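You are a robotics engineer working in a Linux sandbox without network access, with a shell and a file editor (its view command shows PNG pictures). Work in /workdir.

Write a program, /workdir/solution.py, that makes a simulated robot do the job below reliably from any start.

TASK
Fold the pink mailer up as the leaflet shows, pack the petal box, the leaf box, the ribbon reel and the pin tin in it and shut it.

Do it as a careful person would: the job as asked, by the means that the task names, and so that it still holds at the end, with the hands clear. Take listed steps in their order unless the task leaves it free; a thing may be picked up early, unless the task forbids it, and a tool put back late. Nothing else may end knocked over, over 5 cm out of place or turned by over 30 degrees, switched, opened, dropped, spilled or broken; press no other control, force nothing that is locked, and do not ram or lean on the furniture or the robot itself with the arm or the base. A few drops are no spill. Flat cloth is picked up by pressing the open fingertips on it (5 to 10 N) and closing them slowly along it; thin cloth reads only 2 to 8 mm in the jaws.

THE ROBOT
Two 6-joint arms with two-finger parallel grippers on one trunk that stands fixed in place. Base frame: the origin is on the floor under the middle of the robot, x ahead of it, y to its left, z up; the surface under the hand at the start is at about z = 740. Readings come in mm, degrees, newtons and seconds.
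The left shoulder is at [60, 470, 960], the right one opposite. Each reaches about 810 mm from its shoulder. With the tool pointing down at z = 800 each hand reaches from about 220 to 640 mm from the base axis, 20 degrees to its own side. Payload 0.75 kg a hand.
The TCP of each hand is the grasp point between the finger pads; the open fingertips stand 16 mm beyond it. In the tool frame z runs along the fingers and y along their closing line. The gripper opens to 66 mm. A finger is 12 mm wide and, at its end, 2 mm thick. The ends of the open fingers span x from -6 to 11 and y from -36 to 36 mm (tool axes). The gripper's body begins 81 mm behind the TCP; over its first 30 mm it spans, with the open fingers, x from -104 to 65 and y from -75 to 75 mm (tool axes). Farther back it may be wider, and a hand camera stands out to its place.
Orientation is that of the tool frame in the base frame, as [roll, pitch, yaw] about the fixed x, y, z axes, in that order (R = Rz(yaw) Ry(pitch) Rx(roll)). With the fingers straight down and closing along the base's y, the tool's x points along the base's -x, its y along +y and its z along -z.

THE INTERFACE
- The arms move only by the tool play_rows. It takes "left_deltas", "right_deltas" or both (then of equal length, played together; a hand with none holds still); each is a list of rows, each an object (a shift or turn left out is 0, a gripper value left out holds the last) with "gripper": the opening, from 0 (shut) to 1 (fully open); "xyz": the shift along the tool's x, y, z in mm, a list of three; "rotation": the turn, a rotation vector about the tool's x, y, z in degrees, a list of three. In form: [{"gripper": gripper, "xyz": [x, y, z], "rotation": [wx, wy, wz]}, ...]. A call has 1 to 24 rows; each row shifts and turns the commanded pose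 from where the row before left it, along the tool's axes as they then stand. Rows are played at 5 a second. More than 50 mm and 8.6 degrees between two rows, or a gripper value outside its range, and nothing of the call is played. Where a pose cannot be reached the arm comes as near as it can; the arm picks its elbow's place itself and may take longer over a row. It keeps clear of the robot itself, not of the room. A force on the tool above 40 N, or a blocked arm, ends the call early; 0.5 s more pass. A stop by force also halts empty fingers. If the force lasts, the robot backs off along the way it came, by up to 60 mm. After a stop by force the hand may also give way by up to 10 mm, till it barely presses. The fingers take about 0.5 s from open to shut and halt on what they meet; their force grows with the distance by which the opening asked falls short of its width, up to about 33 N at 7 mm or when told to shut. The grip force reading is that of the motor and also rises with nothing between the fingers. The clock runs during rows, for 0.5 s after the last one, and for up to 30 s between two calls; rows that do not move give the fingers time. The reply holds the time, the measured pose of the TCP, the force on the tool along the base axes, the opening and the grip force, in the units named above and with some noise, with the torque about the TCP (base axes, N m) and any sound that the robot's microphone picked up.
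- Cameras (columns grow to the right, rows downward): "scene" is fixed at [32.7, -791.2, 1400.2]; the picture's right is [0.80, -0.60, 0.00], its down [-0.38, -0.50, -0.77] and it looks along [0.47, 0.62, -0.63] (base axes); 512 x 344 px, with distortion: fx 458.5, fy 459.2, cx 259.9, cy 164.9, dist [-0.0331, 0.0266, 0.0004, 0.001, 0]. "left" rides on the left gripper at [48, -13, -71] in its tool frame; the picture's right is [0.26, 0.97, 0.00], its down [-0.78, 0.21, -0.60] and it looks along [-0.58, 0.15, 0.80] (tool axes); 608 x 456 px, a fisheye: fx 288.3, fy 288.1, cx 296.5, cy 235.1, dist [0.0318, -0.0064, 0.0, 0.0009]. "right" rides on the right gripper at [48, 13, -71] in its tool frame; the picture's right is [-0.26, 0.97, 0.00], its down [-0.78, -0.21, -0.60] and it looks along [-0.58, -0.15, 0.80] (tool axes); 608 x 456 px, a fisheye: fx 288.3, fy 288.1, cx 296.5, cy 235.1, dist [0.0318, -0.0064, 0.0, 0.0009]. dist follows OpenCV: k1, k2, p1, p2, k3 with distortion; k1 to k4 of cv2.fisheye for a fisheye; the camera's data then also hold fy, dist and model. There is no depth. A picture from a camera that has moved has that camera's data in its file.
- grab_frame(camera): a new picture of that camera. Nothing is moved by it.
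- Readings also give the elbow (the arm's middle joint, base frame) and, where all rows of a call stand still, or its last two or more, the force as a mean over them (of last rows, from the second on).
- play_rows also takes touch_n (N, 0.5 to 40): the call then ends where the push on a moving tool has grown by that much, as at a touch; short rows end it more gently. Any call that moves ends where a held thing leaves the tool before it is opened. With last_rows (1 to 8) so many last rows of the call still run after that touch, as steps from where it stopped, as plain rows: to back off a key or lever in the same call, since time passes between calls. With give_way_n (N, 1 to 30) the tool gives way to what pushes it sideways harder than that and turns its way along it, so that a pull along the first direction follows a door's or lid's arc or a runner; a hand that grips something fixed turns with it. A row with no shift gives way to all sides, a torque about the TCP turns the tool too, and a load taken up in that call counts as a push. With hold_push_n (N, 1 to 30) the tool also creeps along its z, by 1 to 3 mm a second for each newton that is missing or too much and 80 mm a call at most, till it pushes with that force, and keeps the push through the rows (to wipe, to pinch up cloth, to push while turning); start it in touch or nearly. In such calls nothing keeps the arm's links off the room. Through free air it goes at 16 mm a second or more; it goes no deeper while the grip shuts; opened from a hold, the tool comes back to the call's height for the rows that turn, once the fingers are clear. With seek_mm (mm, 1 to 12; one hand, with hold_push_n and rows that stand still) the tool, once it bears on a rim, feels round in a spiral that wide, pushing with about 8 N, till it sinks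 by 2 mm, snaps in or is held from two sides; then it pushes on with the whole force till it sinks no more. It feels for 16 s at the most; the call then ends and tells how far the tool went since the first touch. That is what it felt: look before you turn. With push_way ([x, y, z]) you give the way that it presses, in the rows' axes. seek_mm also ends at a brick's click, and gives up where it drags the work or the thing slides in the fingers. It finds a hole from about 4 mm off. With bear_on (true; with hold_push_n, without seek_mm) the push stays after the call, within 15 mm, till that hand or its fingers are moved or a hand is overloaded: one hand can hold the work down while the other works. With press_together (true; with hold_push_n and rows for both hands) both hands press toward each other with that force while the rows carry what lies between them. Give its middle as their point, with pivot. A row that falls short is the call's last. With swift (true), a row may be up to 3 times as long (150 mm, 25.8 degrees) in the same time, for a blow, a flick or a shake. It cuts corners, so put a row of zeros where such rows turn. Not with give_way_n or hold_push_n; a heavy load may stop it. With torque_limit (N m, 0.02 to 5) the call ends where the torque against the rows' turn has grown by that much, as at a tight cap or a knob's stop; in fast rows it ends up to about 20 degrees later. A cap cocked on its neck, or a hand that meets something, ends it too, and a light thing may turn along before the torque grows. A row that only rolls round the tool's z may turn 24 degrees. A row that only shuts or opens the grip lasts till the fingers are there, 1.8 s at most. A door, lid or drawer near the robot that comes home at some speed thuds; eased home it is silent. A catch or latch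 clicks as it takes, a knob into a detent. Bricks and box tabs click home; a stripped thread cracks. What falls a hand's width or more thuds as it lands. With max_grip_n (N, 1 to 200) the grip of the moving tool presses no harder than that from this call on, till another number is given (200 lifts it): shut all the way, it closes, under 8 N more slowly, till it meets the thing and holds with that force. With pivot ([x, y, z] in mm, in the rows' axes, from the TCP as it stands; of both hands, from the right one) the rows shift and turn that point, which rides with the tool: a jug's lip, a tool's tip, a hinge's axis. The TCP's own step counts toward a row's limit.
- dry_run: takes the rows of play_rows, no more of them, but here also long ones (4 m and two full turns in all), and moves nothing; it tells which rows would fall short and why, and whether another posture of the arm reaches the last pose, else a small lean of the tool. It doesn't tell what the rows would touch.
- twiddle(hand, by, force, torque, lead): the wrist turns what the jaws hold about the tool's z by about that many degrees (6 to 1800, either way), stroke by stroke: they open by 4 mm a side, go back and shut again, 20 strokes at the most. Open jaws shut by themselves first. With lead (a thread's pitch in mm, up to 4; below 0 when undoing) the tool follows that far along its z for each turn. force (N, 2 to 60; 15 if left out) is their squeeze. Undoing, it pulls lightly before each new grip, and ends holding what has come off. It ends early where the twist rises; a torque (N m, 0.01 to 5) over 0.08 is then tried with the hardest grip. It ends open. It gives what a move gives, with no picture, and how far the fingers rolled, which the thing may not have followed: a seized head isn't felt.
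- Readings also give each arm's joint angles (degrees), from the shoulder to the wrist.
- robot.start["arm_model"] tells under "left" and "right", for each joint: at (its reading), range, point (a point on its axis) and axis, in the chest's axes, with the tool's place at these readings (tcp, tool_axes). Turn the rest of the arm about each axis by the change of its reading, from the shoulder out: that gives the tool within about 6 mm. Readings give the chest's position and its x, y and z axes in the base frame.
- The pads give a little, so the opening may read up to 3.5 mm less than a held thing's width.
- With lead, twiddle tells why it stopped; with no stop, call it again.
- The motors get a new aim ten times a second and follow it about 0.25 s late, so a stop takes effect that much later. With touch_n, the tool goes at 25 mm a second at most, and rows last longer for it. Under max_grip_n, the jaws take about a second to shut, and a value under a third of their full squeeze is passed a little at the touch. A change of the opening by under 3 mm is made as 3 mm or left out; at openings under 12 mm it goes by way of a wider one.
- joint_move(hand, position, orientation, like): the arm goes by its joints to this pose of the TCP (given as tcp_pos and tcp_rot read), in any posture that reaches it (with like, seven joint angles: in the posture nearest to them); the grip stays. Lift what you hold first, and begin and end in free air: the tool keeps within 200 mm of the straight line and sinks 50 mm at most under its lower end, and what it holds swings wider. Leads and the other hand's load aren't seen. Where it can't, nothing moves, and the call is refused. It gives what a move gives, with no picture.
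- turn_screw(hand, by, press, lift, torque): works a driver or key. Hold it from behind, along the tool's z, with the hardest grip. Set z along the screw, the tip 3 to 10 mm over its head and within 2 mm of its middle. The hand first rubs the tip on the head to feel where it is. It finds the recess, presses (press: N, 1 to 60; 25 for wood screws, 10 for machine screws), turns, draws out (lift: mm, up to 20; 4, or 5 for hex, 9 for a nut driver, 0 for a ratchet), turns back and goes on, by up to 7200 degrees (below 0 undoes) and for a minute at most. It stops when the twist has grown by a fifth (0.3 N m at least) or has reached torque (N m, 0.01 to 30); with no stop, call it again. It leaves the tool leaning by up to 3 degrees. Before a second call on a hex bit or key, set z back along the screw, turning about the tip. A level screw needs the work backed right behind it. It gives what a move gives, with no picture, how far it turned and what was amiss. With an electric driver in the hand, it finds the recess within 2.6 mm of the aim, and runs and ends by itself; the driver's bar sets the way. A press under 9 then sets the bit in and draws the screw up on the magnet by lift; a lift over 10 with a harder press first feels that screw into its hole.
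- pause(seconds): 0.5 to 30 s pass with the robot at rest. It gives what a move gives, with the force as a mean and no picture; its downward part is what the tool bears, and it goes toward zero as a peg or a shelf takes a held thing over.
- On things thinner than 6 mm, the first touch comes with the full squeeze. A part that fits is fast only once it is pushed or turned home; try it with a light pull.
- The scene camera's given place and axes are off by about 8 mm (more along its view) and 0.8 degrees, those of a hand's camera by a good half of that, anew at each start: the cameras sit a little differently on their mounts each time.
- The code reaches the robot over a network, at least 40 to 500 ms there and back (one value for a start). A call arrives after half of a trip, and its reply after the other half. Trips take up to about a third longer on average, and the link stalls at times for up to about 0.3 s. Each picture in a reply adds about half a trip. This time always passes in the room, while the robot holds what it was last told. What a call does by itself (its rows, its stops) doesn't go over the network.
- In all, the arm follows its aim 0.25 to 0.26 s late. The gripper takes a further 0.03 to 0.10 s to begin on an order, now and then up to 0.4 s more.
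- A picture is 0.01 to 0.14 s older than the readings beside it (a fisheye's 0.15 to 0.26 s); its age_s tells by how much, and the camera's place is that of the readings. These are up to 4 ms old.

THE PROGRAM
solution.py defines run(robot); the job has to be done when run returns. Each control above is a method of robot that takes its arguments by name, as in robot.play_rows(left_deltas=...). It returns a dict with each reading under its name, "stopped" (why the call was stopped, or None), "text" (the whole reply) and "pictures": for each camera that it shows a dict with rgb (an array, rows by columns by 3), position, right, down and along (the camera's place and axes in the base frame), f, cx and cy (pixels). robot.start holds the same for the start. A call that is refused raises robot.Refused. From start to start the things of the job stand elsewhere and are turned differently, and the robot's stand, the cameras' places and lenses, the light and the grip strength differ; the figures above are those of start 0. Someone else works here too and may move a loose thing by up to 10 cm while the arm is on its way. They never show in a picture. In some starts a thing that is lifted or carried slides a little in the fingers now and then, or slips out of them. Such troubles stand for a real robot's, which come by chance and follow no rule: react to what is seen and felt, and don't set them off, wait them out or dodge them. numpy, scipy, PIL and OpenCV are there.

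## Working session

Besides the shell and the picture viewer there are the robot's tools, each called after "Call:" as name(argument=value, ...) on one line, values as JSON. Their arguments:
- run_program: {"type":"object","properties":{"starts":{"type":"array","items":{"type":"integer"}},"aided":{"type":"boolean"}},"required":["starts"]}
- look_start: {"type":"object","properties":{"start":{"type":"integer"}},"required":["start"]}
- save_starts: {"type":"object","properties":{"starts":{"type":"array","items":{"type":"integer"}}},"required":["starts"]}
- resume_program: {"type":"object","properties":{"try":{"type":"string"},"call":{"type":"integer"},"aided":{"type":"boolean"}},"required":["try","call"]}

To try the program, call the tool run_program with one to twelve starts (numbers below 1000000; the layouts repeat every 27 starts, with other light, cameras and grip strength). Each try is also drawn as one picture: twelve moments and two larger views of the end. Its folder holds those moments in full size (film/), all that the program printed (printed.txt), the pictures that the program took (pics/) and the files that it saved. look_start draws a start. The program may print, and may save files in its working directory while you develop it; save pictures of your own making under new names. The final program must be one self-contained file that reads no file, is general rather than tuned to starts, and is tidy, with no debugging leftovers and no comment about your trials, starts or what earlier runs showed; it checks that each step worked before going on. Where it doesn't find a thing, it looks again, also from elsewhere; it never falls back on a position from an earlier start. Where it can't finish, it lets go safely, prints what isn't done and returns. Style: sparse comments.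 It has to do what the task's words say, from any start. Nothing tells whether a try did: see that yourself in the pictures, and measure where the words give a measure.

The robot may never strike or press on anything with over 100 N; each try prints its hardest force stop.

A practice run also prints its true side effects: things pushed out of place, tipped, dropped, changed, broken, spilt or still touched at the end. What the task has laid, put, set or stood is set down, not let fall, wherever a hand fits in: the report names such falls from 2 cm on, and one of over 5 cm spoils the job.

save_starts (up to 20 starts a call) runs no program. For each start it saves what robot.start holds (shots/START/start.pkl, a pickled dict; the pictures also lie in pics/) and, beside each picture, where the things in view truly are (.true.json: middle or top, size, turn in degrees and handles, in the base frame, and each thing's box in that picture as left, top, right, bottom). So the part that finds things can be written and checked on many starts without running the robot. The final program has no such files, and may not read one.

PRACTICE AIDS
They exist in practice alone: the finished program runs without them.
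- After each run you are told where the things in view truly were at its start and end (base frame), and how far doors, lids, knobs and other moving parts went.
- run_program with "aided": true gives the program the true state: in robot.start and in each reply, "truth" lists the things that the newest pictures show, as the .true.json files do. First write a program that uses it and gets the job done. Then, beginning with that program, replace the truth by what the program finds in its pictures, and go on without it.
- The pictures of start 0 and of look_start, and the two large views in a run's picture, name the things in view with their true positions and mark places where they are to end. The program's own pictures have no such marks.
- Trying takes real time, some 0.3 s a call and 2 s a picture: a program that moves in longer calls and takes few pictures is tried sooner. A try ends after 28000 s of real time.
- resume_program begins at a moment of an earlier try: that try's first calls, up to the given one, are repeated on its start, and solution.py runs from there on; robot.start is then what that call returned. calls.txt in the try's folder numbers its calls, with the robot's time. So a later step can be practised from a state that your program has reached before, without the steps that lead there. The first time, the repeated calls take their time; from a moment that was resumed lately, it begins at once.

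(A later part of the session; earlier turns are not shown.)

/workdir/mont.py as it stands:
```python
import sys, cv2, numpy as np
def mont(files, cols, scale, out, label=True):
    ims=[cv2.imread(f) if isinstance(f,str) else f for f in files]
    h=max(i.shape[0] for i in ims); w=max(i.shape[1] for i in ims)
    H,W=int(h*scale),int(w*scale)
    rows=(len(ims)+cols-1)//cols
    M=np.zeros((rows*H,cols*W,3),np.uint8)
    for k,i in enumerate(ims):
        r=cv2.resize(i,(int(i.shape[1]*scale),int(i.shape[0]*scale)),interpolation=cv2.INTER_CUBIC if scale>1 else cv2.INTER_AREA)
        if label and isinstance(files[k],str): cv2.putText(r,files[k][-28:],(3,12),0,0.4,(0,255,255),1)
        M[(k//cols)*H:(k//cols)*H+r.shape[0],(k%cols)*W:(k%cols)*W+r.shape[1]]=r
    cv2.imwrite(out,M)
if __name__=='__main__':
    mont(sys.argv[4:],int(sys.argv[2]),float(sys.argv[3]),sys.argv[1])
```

View /workdir/v/b.png

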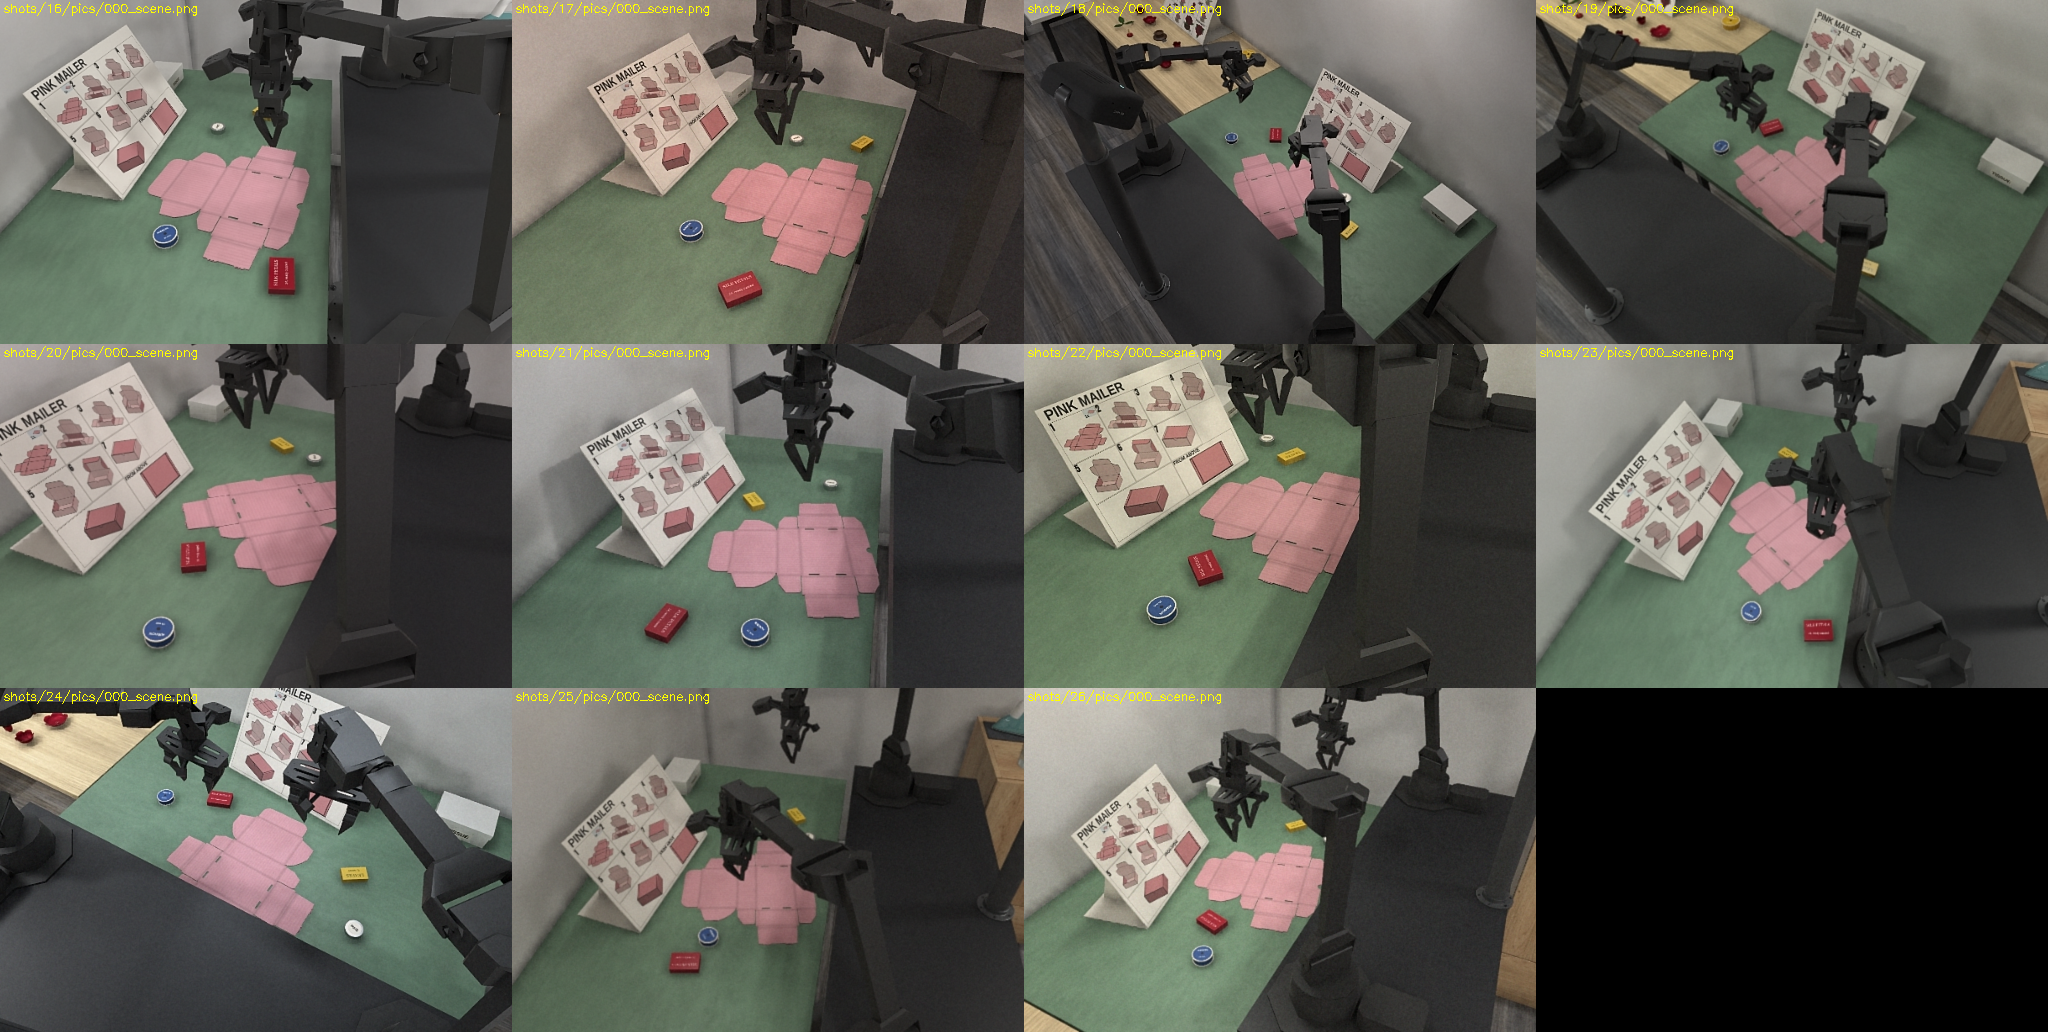

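View /workdir/v/a.png

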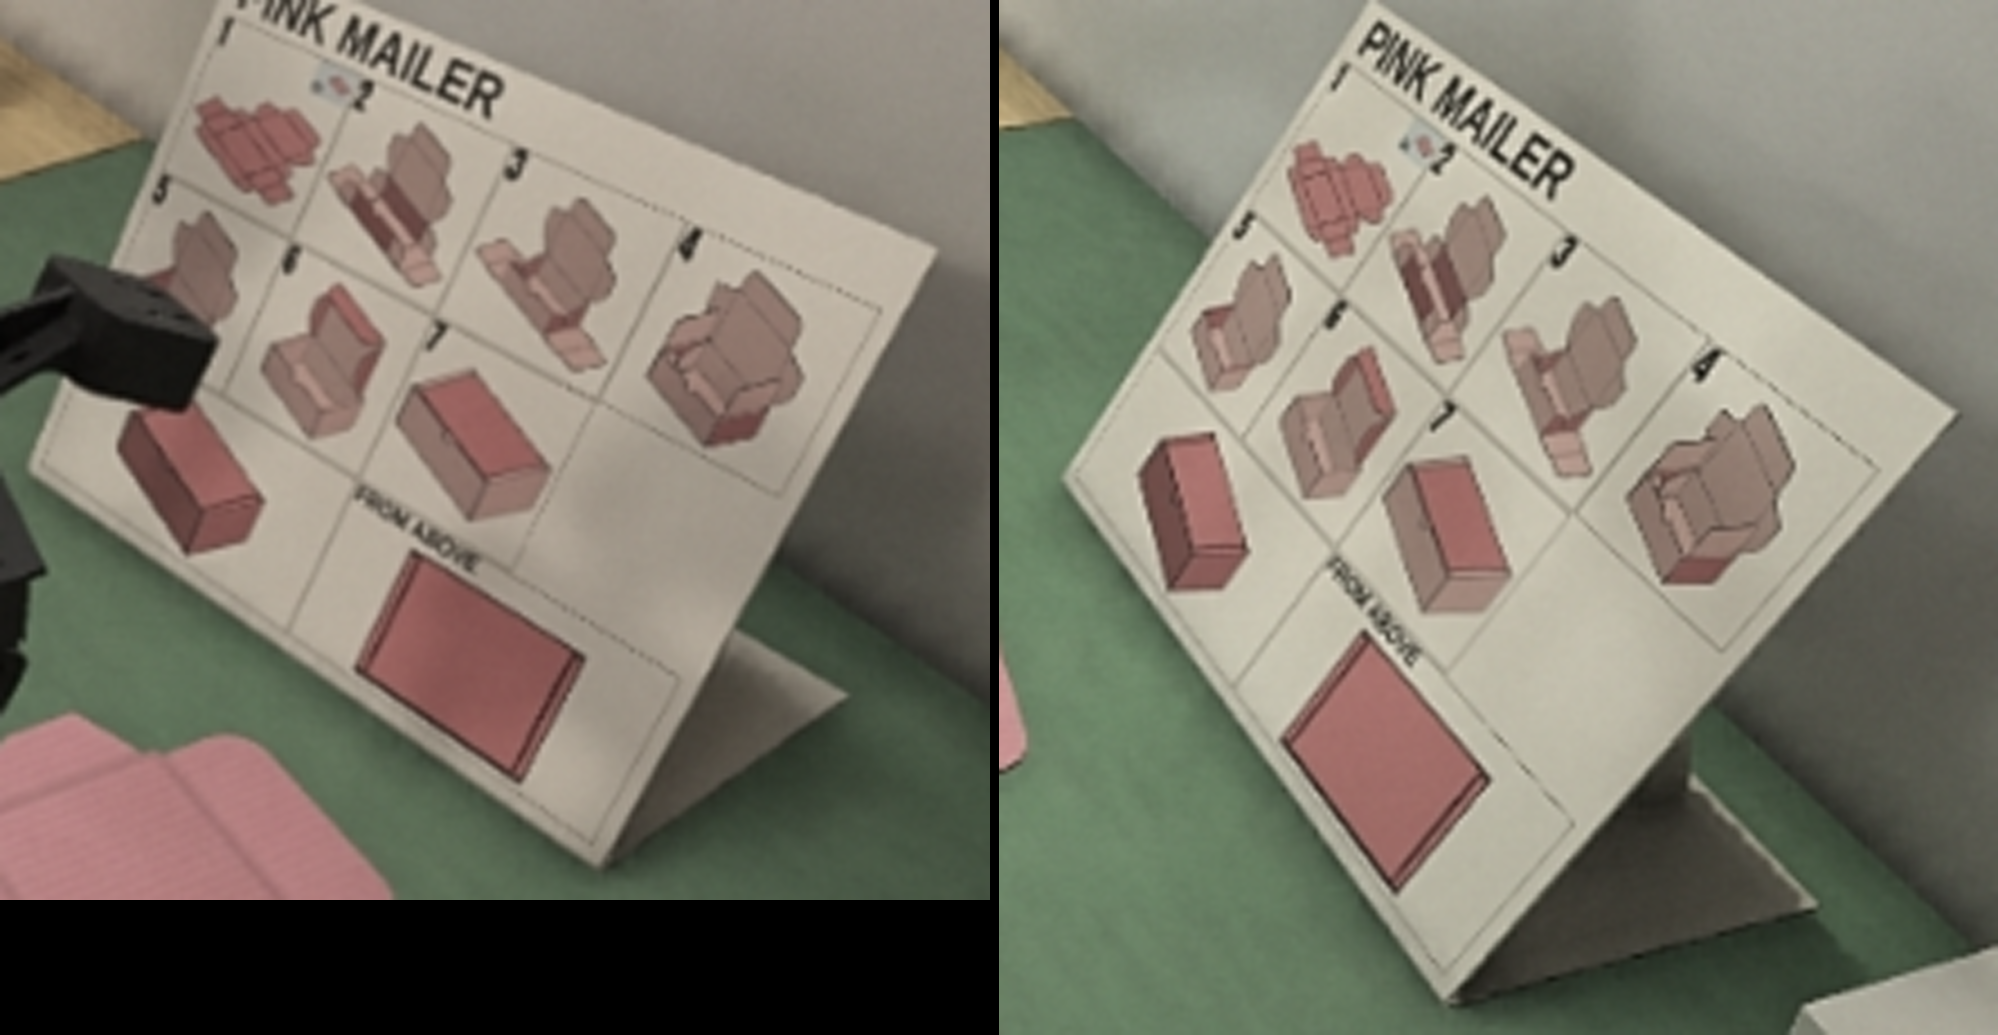

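```bash
cd /workdir; python3 - <<'EOF'
import json, numpy as np, collections
acc=collections.defaultdict(lambda: collections.defaultdict(list))
other=collections.Counter()
for s in range(27):
    th={}
    for c in ['scene','left','right']:
        for t in json.load(open(f'shots/{s}/pics/000_{c}.true.json'))['things']: th[t['name']]=t
    m=th['pink mailer']; a=np.radians(m['yaw']); R=np.array([[np.cos(a),-np.sin(a),0],[np.sin(a),np.cos(a),0],[0,0,1]]); o=np.array(m['centre'])
    for n,t in th.items():
        other[n]+=1
        if 'pivot' in t:
            acc[n]['c'].append(R.T@(np.array(t['centre'])-o)); acc[n]['p'].append(R.T@(np.array(t['pivot'])-o)); acc[n]['a'].append(R.T@np.array(t['axis']))
            acc[n]['so'].append(t['shut_open']); acc[n]['now'].append([t['now']])
            if 'handles' in t: acc[n]['h'].append(R.T@(np.array(t['handles'][0])-o))
        if 'top' in t: acc[n]['top'].append(R.T@(np.array(t['top'])-o))
np.set_printoptions(precision=1,suppress=True)
for n in sorted(acc):
    print(n, {k:np.mean(v,0) for k,v in acc[n].items()}, len(acc[n]['c']), np.std(acc[n]['c'],0) if acc[n]['c'] else '')
print(other)
EOF
```

```text
pink mailer back wall {'c': array([-0.1, 80.9,  0. ]), 'p': array([ 0.1, 54.4,  0. ]), 'a': array([ 1., -0.,  0.]), 'so': array([90.,  0.]), 'now': array([0.])} 13 [0.6 0.4 0. ]
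pink mailer front wall {'c': array([  0. , -80.7,   0. ]), 'p': array([  0.2, -54.6,   0. ]), 'a': array([-1., -0.,  0.]), 'so': array([90.,  0.]), 'now': array([0.])} 16 [0.6 0.5 0. ]
pink mailer inside {'top': array([-0. ,  3.9,  2. ])} 0 
pink mailer left back ear {'c': array([-108.8,   79.6,    0. ]), 'p': array([-85.1,  81.8,   0. ]), 'a': array([-0.,  1.,  0.]), 'so': array([90.,  0.]), 'now': array([0.]), 'h': array([-127.4,   75.6,    0. ])} 17 [0.6 0.7 0. ]
pink mailer left front ear {'c': array([-108.4,  -80.1,    0. ]), 'p': array([-84.3, -82.2,   0. ]), 'a': array([-0.,  1.,  0.]), 'so': array([90.,  0.]), 'now': array([0.]), 'h': array([-127. ,  -76.2,    0. ])} 10 [0.5 0.5 0. ]
pink mailer left inner wall {'c': array([-174.1,   -0.2,    0. ]), 'p': array([-148.1,   -0.1,    0. ]), 'a': array([-0.,  1.,  0.]), 'so': array([90.,  0.]), 'now': array([0.]), 'h': array([-192.3,   -0.1,    0. ])} 23 [0.3 1.  0. ]
pink mailer left lid wing {'c': array([-96.5, 161.4,   0. ]), 'p': array([-77.3, 158.7,   0. ]), 'a': array([-0.,  1.,  0.]), 'so': array([90.,  0.]), 'now': array([0.]), 'h': array([-113.1,  173. ,    0. ])} 12 [0.6 0.5 0. ]
pink mailer left outer wall {'c': array([-114.9,   -0.2,    0. ]), 'p': array([-88.2,  -0. ,   0. ]), 'a': array([-0.,  1.,  0.]), 'so': array([90.,  0.]), 'now': array([0.])} 20 [0.4 0.7 0. ]
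pink mailer left wall top {'c': array([-144.8,   -0.1,    0. ]), 'p': array([-141.3,   -0.2,    0. ]), 'a': array([-0.,  1.,  0.]), 'so': array([90.,  0.]), 'now': array([0.])} 24 [0.4 0.8 0. ]
pink mailer lid {'c': array([  0.5, 160.3,   0. ]), 'p': array([  0.2, 107.3,   0. ]), 'a': array([ 1., -0.,  0.]), 'so': array([90.,  0.]), 'now': array([0.])} 9 [0.9 0.3 0. ]
pink mailer right back ear {'c': array([108.7,  79.5,   0. ]), 'p': array([84.9, 81.8,  0. ]), 'a': array([ 0., -1.,  0.]), 'so': array([90.,  0.]), 'now': array([0.]), 'h': array([127.4,  75.6,   0. ])} 22 [0.5 0.6 0. ]
pink mailer right front ear {'c': array([108.6, -79.6,   0. ]), 'p': array([ 85. , -81.7,   0. ]), 'a': array([-0., -1.,  0.]), 'so': array([90.,  0.]), 'now': array([0.]), 'h': array([127.4, -75.9,   0. ])} 19 [0.5 0.6 0. ]
pink mailer right inner wall {'c': array([174.2,   0. ,   0. ]), 'p': array([148.1,   0.2,   0. ]), 'a': array([ 0., -1.,  0.]), 'so': array([90.,  0.]), 'now': array([0.]), 'h': array([192.5,   0.1,   0. ])} 24 [0.4 0.9 0. ]
pink mailer right lid wing {'c': array([ 96.7, 161.3,   0. ]), 'p': array([ 77.3, 158.6,   0. ]), 'a': array([-0., -1.,  0.]), 'so': array([90.,  0.]), 'now': array([0.]), 'h': array([113.3, 172.9,   0. ])} 11 [1.1 0.6 0. ]
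pink mailer right outer wall {'c': array([114.9,  -0.2,   0. ]), 'p': array([88.4, -0.1,  0. ]), 'a': array([ 0., -1.,  0.]), 'so': array([90.,  0.]), 'now': array([0.])} 23 [0.4 0.6 0. ]
pink mailer right wall top {'c': array([144.8,   0.1,   0. ]), 'p': array([141.4,   0.1,   0. ]), 'a': array([ 0., -1.,  0.]), 'so': array([90.,  0.]), 'now': array([0.])} 23 [0.5 0.7 0. ]
pink mailer tuck flap {'c': array([ -0.5, 235.8,   0. ]), 'p': array([ -0.5, 212.7,   0. ]), 'a': array([1., 0., 0.]), 'so': array([90.,  0.]), 'now': array([0.]), 'h': array([ -0.3, 250.9,   0. ])} 4 [0.8 0.4 0. ]
Counter({'pink mailer': 27, 'petal box': 27, 'pink mailer inside': 27, 'leaf box': 27, 'ribbon reel': 27, 'pin tin': 27, 'pink mailer left wall top': 24, 'pink mailer right inner wall': 24, 'pink mailer left inner wall': 23, 'pink mailer right wall top': 23, 'pink mailer right outer wall': 23, 'pink mailer right back ear': 22, 'pink mailer left outer wall': 20, 'pink mailer right front ear': 19, 'pink mailer left back ear': 17, 'pink mailer front wall': 16, 'pink mailer back wall': 13, 'pink mailer left lid wing': 12, 'pink mailer right lid wing': 11, 'pink mailer left front ear': 10, 'pink mailer lid': 9, 'pink mailer tuck flap': 4})
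```

```bash
cd /workdir; mkdir -p exp; cat > exp/base.py <<'EOF'
import numpy as np, cv2, pickle, time
from scipy.spatial.transform import Rotation as Rot
np.set_printoptions(precision=1, suppress=True, linewidth=200)
def rpy(r): return Rot.from_euler('xyz', r, degrees=True).as_matrix()
def rv(v): return Rot.from_rotvec(np.asarray(v,float), degrees=True).as_matrix()
def vr(R): return Rot.from_matrix(R).as_rotvec(degrees=True)
def unit(v): v=np.asarray(v,float); return v/np.linalg.norm(v)
def frame(z, x=None, y=None):
    z=unit(z)
    if y is None:
        y=unit(np.cross(z,x)); x=np.cross(y,z)
    else:
        x=unit(np.cross(y,z)); y=np.cross(z,x)
    return np.stack([x,y,z],1)
class Bot:
    def __init__(s, robot):
        s.r=robot; s.last=robot.start; s.cmd={}; s.log=[]
        for h in ('left','right'): s.cmd[h]=s.pose(h)
    def pose(s,h): return np.array(s.last[h+'_tcp_pos']), rpy(s.last[h+'_tcp_rot'])
    def rows(s,h,p,R,n,grip=None):
        p0,R0=s.cmd[h]; w=vr(R0.T@R)/n; out=[]
        for i in range(n):
            Ri=R0@rv(w*i)
            row={'xyz':(Ri.T@(p-p0)/n).tolist(),'rotation':w.tolist()}
            if grip is not None: row['gripper']=grip
            out.append(row)
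        return out
    def go(s,goals,step=40,turn=8,grip={},n=None,**kw):
        goals={h:(np.array(p,float),R if R is not None else s.cmd[h][1]) for h,(p,R) in goals.items()}
        if n is None: n=max(int(np.ceil(max(np.linalg.norm(p-s.cmd[h][0])/step,np.linalg.norm(vr(s.cmd[h][1].T@R))/turn,1e-6))) for h,(p,R) in goals.items())
        rows={h:s.rows(h,p,R,n,grip.get(h)) for h,(p,R) in goals.items()}
        for i in range(0,n,24):
            s.last=s.r.play_rows(**{h+'_deltas':r[i:i+24] for h,r in rows.items()},**kw)
            if s.last['stopped']: print('STOP',s.last['stopped']); break
        for h in goals: s.cmd[h]=goals[h]
        return s.last
    def show(s,h,tag=''):
        p,R=s.pose(h); c,C=s.cmd[h]
        print(f"{tag} t={s.last['time_s']} {h} pos",p,'err',p-c,'rot err',vr(R@C.T),'F',s.last[h+'_ft_force'],'w',s.last[h+'_grip_width'],'q',s.last[h+'_joint angles'])
    def grab(s,c):
        r=s.r.grab_frame(camera=c); return r
EOF
cat > exp/e1.py <<'EOF'
def run(robot):
    b=Bot(robot)
    print([a for a in dir(robot) if not a.startswith('_')])
    D=frame([0,0,-1],x=[-1,0,0])
    r=b.go({'left':([300,300,1000],D),'right':([330,-100,950],D)})
    print(r['text']); print(r.keys(), r['pictures'].keys())
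    b.show('left'); b.show('right')
    r=b.grab('right'); print(r['text']); print(r.keys())
    for i in range(3):
        b.go({'right':([330,-100,950],D)},n=2); b.show('right','still')
    b.go({'right':([330,-40,900],D)}); b.show('right'); b.grab('right')
    b.go({'right':([330,-40,950],D)}); b.show('right'); b.grab('right')
    b.go({'right':([330,-40,900],D)}); b.show('right'); b.grab('right')
    R=frame([0.3,0.2,-1],x=[-1,0,0])
    b.go({'right':([500,-60,960],R)}); b.show('right'); b.grab('right')
    b.go({'right':([500,10,960],R)}); b.show('right'); b.grab('right')
    b.grab('scene')
    print(robot.dry_run(right_deltas=[{'xyz':[0,300,0]}]))
    # look at the left gripper
    b.go({'right':([330,-150,950],D)})
    L=frame([0,-1,-0.01],x=[0,0,-1])
    b.go({'left':([330,0,950],L)},grip={'left':0}); b.show('left')
    R=frame([0,1,-1],x=[0,-1,-1])
    b.go({'right':([330,-100,930],R)}); b.show('right'); b.grab('right'); b.grab('left'); b.grab('scene')
EOF
cat exp/base.py exp/e1.py > solution.py
```

```text
(no output)
```

Call:
run_program(starts=[15], aided=true)

```text
start 15: the program ran to its end; ended at 21 s after 23 calls; force stops 0; side effects: none; picture: runs/003_start15/film.png
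truly, at the start (base frame, mm): pink mailer middle [304.0, -33.0, 741.0], turned -86.0 degrees; petal box middle [293.0, 276.0, 749.0], turned -67.0 degrees; pink mailer inside top [308.0, -33.0, 743.0], turned -86.0 degrees; leaf box middle [377.0, -339.0, 748.0], turned -178.0 degrees; ribbon reel middle [421.0, 385.0, 749.0], turned 13.0 degrees; pin tin middle [266.0, -319.0, 748.0], turned 66.0 degrees; pink mailer right back ear middle [390.0, -137.0, 741.0], turned to 0.0 degrees (shut 90.0, open 0.0); pink mailer right wall top middle [313.0, -178.0, 741.0], turned to 0.0 degrees (shut 90.0, open 0.0); pink mailer right outer wall middle [311.0, -148.0, 741.0], turned to -0.0 degrees (shut 90.0, open 0.0); pink mailer right inner wall middle [315.0, -207.0, 741.0], turned to 0.0 degrees (shut 90.0, open 0.0); pink mailer right lid wing middle [471.0, -120.0, 741.0], turned to 0.0 degrees (shut 90.0, open 0.0); pink mailer back wall middle [385.0, -28.0, 741.0], turned to -0.0 degrees (shut 90.0, open 0.0); pink mailer right front ear middle [231.0, -147.0, 741.0], turned to -0.0 degrees (shut 90.0, open 0.0); pink mailer lid middle [464.0, -24.0, 741.0], turned to -0.0 degrees (shut 90.0, open 0.0); pink mailer left wall top middle [295.0, 111.0, 741.0], turned to 0.0 degrees (shut 90.0, open 0.0); pink mailer left outer wall middle [297.0, 81.0, 741.0], turned to -0.0 degrees (shut 90.0, open 0.0)
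truly, at the end (base frame, mm): pink mailer middle [304.0, -33.0, 741.0], turned -86.0 degrees; petal box middle [293.0, 276.0, 749.0], turned -67.0 degrees; pink mailer inside top [308.0, -33.0, 743.0], turned -86.0 degrees; leaf box middle [377.0, -339.0, 748.0], turned -178.0 degrees; ribbon reel middle [421.0, 385.0, 749.0], turned 13.0 degrees; pin tin middle [266.0, -319.0, 748.0], turned 66.0 degrees; pink mailer right outer wall middle [311.0, -148.0, 741.0], turned to -0.0 degrees (shut 90.0, open 0.0); pink mailer right back ear middle [390.0, -137.0, 741.0], turned to 0.0 degrees (shut 90.0, open 0.0); pink mailer right wall top middle [313.0, -178.0, 741.0], turned to 0.0 degrees (shut 90.0, open 0.0); pink mailer back wall middle [385.0, -28.0, 741.0], turned to -0.0 degrees (shut 90.0, open 0.0); pink mailer right inner wall middle [315.0, -207.0, 741.0], turned to 0.0 degrees (shut 90.0, open 0.0); pink mailer left outer wall middle [297.0, 81.0, 741.0], turned to -0.0 degrees (shut 90.0, open 0.0); pink mailer right front ear middle [231.0, -147.0, 741.0], turned to -0.0 degrees (shut 90.0, open 0.0); pink mailer left back ear middle [377.0, 80.0, 741.0], turned to 0.0 degrees (shut 90.0, open 0.0); pink mailer front wall middle [223.0, -38.0, 741.0], turned to 0.0 degrees (shut 90.0, open 0.0); pink mailer left wall top middle [295.0, 111.0, 741.0], turned to 0.0 degrees (shut 90.0, open 0.0)
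truly, parts that move: pink mailer right back ear turns from 90 (shut) to 0 (open) degrees: 0 at the start, 0 to 0 on the way, 0 at the end; pink mailer right wall top turns from 90 (shut) to 0 (open) degrees: 0 at the start, 0 to 0 on the way, 0 at the end; pink mailer right outer wall turns from 90 (shut) to 0 (open) degrees: -0 at the start, -0 to -0 on the way, -0 at the end; pink mailer right inner wall turns from 90 (shut) to 0 (open) degrees: 0 at the start, 0 to 0 on the way, 0 at the end; pink mailer right lid wing turns from 90 (shut) to 0 (open) degrees: 0 at the start, 0 to 0 on the way, 0 at the end; pink mailer back wall turns from 90 (shut) to 0 (open) degrees: -0 at the start, -0 to -0 on the way, -0 at the end; pink mailer right front ear turns from 90 (shut) to 0 (open) degrees: -0 at the start, -0 to -0 on the way, -0 at the end; pink mailer lid turns from 90 (shut) to 0 (open) degrees: -0 at the start, -0 to -0 on the way, -0 at the end
8.0]}, {'name': 'pin tin', 'centre': [266.0, -319.0, 748.0], 'size': [43.0, 43.0, 17.0], 'yaw': 66.0, 'tilt': 0, 'foot_top_z': [740.0, 757.0]}, {'name': 'pink mailer lid', 'centre': [464.0, -24.0, 741.0], 'moves': 'turns', 'axis': [0.06, -1.0, 0.0], 'pivot': [411.0, -27.0, 741.0], 'now': -0.0, 'shut_open': [90.0, 0.0]}, {'name': 'pink mailer tuck flap', 'centre': [540.0, -19.0, 741.0], 'handles': [[555.0, -18.0, 741.0]], 'moves': 'turns', 'axis': [0.06, -1.0, 0.0], 'pivot': [517.0, -20.0, 741.0], 'now': -0.0, 'shut_open': [90.0, 0.0]}, {'name': 'pink mailer left lid wing', 'centre': [459.0, 72.0, 741.0], 'handles': [[470.0, 90.0, 741.0]], 'moves': 'turns', 'axis': [1.0, 0.06, 0.0], 'pivot': [458.0, 53.0, 741.0], 'now': 0.0, 'shut_open': [90.0, 0.0]}, {'name': 'pink mailer right lid wing', 'centre': [471.0, -120.0, 741.0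], 'handles': [[484.0, -136.0, 741.0]], 'moves': 'turns', 'axis': [-1.0, -0.06, 0.0], 'pivot': [467.0, -101.0, 741.0], 'now': 0.0, 'shut_open': [90.0, 0.0]}, {'name': 'leaflet', 'centre': [686.0, 95.0, 873.0], 'size': [420.0, 193.0, 265.0], 'yaw': -97.0, 'tilt': 0, 'foot_top_z': [740.0, 1005.0]}, {'name': 'pink mailer back wall', 'centre': [385.0, -28.0, 741.0], 'moves': 'turns', 'axis': [0.06, -1.0, 0.0], 'pivot': [358.0, -30.0, 741.0], 'now': -0.0, 'shut_open': [90.0, 0.0]}, {'name': 'pink mailer left back ear', 'centre': [377.0, 80.0, 741.0], 'handles': [[372.0, 98.0, 741.0]], 'moves': 'turns', 'axis': [1.0, 0.06, 0.0], 'pivot': [380.0, 56.0, 741.0], 'now': 0.0, 'shut_open': [90.0, 0.0]}, {'name': 'pink mailer right back ear', 'centre': [390.0, -137.0, 741.0], 'handles': [[387.0, -156.0, 741.0]], 'moves': 'turns', 'axis': [-1.0, -0.06, 0.0], 'pivot': [391.0, -113.0, 741.0], 'now': 0.0, 'shut_open': [90.0, 0.0]}, {'name': 'pink mailer left inner wall', 'centre': [293.0, 140.0, 741.0], 'handles': [[292.0, 159.0, 741.0]], 'moves': 'turns', 'axis': [1.0, 0.06, 0.0], 'pivot': [295.0, 114.0, 741.0], 'now': 0.0, 'shut_open': [90.0, 0.0]}, {'name': 'pink mailer left outer wall', 'centre': [297.0, 81.0, 741.0], 'moves': 'turns', 'axis': [1.0, 0.06, 0.0], 'pivot': [299.0, 55.0, 741.0], 'now': -0.0, 'shut_open': [90.0, 0.0]}], 'pictures': {}}
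 t=17.3 left pos [330.2   2.1 950.9] err [0.2 2.1 0.9] rot err [0.4 0.7 0.6] F [-3.9, 4.4, 2.9] w 0.0 q [45.0, 29.1, 0.0, 113.7, 128.6, 63.4, -151.1]
 t=20.5 right pos [ 329.  -114.5  933.7] err [ -1.  -14.5   3.7] rot err [ 0.6 -0.8  0.1] F [-1.2, -1.4, 1.7] w 66.1 q [38.5, 7.6, 0.0, 118.3, 61.4, 39.1, -96.8]
```

```bash
cd /workdir; ls -R runs/003_start15; cut -c1-420 runs/003_start15/printed.txt; cat runs/003_start15/calls.txt | cut -c1-200
```

```text
runs/003_start15:
calls.txt
film
film.png
pics
printed.txt
solution.py

runs/003_start15/film:
00_0s.png
01_6s.png
02_6s.png
03_11s.png
04_11s.png
05_11s.png
06_11s.png
07_17s.png
08_17s.png
09_21s.png
10_21s.png
11_21s.png

runs/003_start15/pics:
000_left.json
000_left.png
000_right.json
000_right.png
000_scene.json
000_scene.png
002_right.json
002_right.png
008_right.json
008_right.png
010_right.json
010_right.png
012_right.json
012_right.png
014_right.json
014_right.png
017_right.json
017_right.png
018_scene.json
018_scene.png
024_right.json
024_right.png
025_left.json
025_left.png
026_scene.json
026_scene.png
['Refused', 'start']
time_s: 1.6
left_tcp_pos: [301.0, 296.2, 999.8]
left_tcp_rot: [-179.7, -0.3, -179.9]
left_ft_force: [4.0, -3.5, 0.8]
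left_moment: [0.08, 0.04, 0.1]
left_grip_width: 66.1
left_grasp_force: 0.1
left_joint angles: [35.5, -10.3, 0.0, 113.1, 0.5, 77.3, 35.4]
left_elbow: [64.0, 467.1, 1266.0]
right_tcp_pos: [332.5, -100.4, 957.3]
right_tcp_rot: [179.6, 0.4, -179.8]
right_ft_force: [0.6, 1.5, 3.5]
right_moment: [-0.02, 0.09, 0.06]
right_grip_width: 66.1
right_grasp_force: 0.0
right_joint angles: [53.6, 21.1, 0.0, 80.7, 0.0, 77.6, 53.4]
right_elbow: [156.8, -337.8, 1218.0]
left joints allow a turn about the tool's z of: [210.0, -140.0]
right joints allow a turn about the tool's z of: [120.0, -220.0]
chest position: [0.1, -0.2, 960.0]
chest axes: [[1.0, 0.0, 0.0], [0.0, 1.0, 0.0], [0.0, 0.0, 1.0]]
dict_keys(['stopped', 'text', 'time_s', 'left_tcp_pos', 'left_tcp_rot', 'left_ft_force', 'left_moment', 'left_grip_width', 'left_grasp_force', 'left_joint angles', 'left_elbow', 'right_tcp_pos', 'right_tcp_rot', 'right_ft_force', 'right_moment', 'right_grip_width', 'right_grasp_force', 'right_joint angles', 'right_elbow', "left joints allow a turn about the tool's z of", "right joints allow a turn about the tool's z 
 t=1.6 left pos [301.  296.2 999.8] err [ 1.  -3.8 -0.2] rot err [-0.3  0.3  0.1] F [4.0, -3.5, 0.8] w 66.1 q [35.5, -10.3, 0.0, 113.1, 0.5, 77.3, 35.4]
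 t=1.6 right pos [ 332.5 -100.4  957.3] err [ 2.5 -0.4  7.3] rot err [ 0.4 -0.4  0.2] F [0.6, 1.5, 3.5] w 66.1 q [53.6, 21.1, 0.0, 80.7, 0.0, 77.6, 53.4]
taken
dict_keys(['stopped', 'text', 'taken', 'truth', 'pictures'])
still t=2.7 right pos [ 332.5 -100.5  956.9] err [ 2.5 -0.5  6.9] rot err [ 0.4 -0.4  0.2] F [1.9, 0.8, 2.6] w 66.1 q [53.6, 21.1, 0.0, 80.8, -0.1, 77.6, 53.4]
still t=3.7 right pos [ 332.4 -100.5  956.8] err [ 2.4 -0.5  6.8] rot err [ 0.3 -0.4  0.2] F [1.0, 0.1, 2.3] w 66.1 q [53.6, 21.1, 0.0, 80.8, -0.1, 77.6, 53.4]
still t=4.7 right pos [ 332.4 -100.5  956.6] err [ 2.4 -0.5  6.6] rot err [ 0.3 -0.4  0.2] F [1.0, 0.0, 1.9] w 66.1 q [53.7, 21.1, 0.0, 80.8, -0.1, 77.6, 53.4]
 t=5.7 right pos [327.3 -43.7 902.2] err [-2.7 -3.7  2.2] rot err [-0.6  0.1  0.2] F [-4.6, -8.2, -0.3] w 66.1 q [58.0, 33.4, 0.0, 71.2, -0.2, 76.0, 57.8]
 t=6.9 right pos [327.5 -42.4 937.4] err [ -2.5  -2.4 -12.6] rot err [-1.6  0.8  0.2] F [-0.5, -0.5, -3.2] w 66.1 q [58.0, 33.0, 0.0, 65.1, -0.2, 83.7, 57.8]
 t=8.0 right pos [330.3 -38.8 907.1] err [0.3 1.2 7.1] rot err [ 0.3 -0.4  0.2] F [0.1, 1.5, 1.9] w 66.1 q [58.0, 33.6, 0.0, 69.9, -0.2, 76.1, 57.8]
 t=9.7 right pos [498.3 -60.1 959.4] err [-1.7 -0.1 -0.6] rot err [-0.1  0.4 -0.1] F [-9.5, -8.1, -2.1] w 66.1 q [44.2, 38.9, 0.0, 52.6, -3.7, 69.4, 46.7]
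 t=11.1 right pos [499.1  -3.3 960.6] err [ -0.9 -13.3   0.6] rot err [-0.1  0.1  0.3] F [-5.0, -4.1, -0.5] w 66.1 q [48.2, 58.6, 0.0, 15.3, -4.7, 87.0, 49.0]
{'stopped': None, 'text': 'right hand would fall short: row 1 (row 1: the arm is stretched; short by 299.0 mm and 0.0 degrees; no clear posture reaches the last pose from here)', 'right hand would fall short': 'row 1 (row 1: the arm is stretched; short by 299.0 mm and 0.0 degrees; no clear posture reaches the last pose from here)', 'truth': [{'name': 'pink mailer', 'centre': [304.0, -33.0, 741.0], 'size': [176.0, 109
 t=17.3 left pos [330.2   2.1 950.9] err [0.2 2.1 0.9] rot err [0.4 0.7 0.6] F [-3.9, 4.4, 2.9] w 0.0 q [45.0, 29.1, 0.0, 113.7, 128.6, 63.4, -151.1]
 t=20.5 right pos [ 329.  -114.5  933.7] err [ -1.  -14.5   3.7] rot err [ 0.6 -0.8  0.1] F [-1.2, -1.4, 1.7] w 66.1 q [38.5, 7.6, 0.0, 118.3, 61.4, 39.1, -96.8]
1 1.6 s play_rows
2 1.7 s grab_frame
3 2.7 s play_rows
4 3.7 s play_rows
5 4.7 s play_rows
6 5.7 s play_rows
7 5.9 s grab_frame
8 6.9 s play_rows
9 7.0 s grab_frame
10 8.0 s play_rows
11 8.1 s grab_frame
12 9.7 s play_rows
13 9.8 s grab_frame
14 11.1 s play_rows
15 11.2 s grab_frame
16 11.3 s grab_frame
17 11.4 s dry_run
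18 13.5 s play_rows
19 17.3 s play_rows
20 20.5 s play_rows
21 20.6 s grab_frame
22 20.7 s grab_frame
23 20.8 s grab_frame
```

View /workdir/runs/003_start15/film.png

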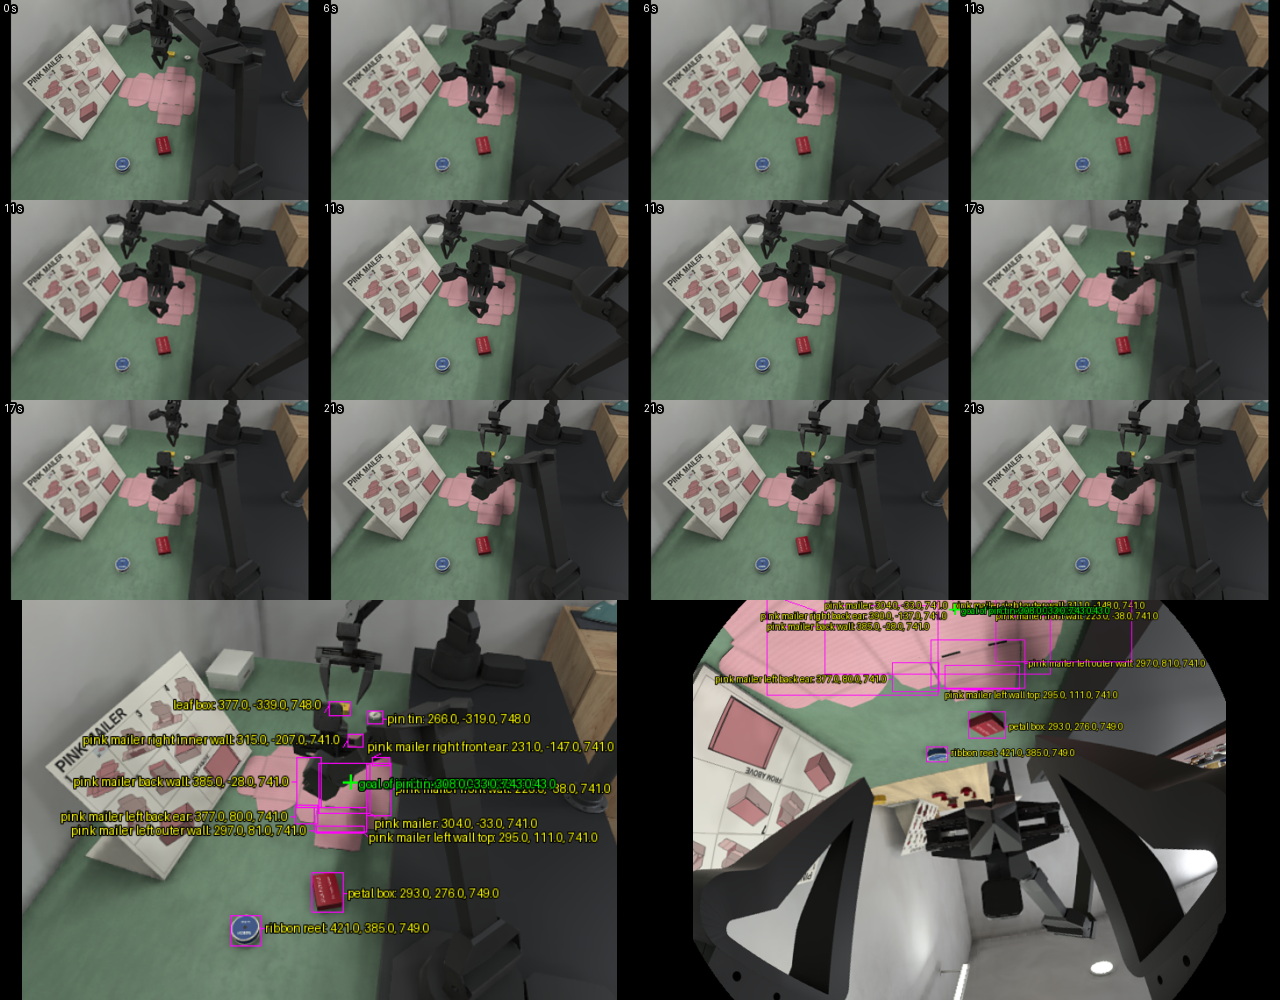

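```bash
cd /workdir; P=runs/003_start15/pics; python3 mont.py v/a.png 2 1.5 $P/002_right.png $P/008_right.png $P/017_right.png $P/024_right.png; python3 - <<'EOF'
import cv2
from mont import mont
P='runs/003_start15/pics/'
a=cv2.rotate(cv2.imread(P+'014_right.png'),cv2.ROTATE_180)
b=cv2.imread(P+'025_left.png')
mont([a,b],2,1.6,'v/b.png')
EOF
```

```text
(no output)
```

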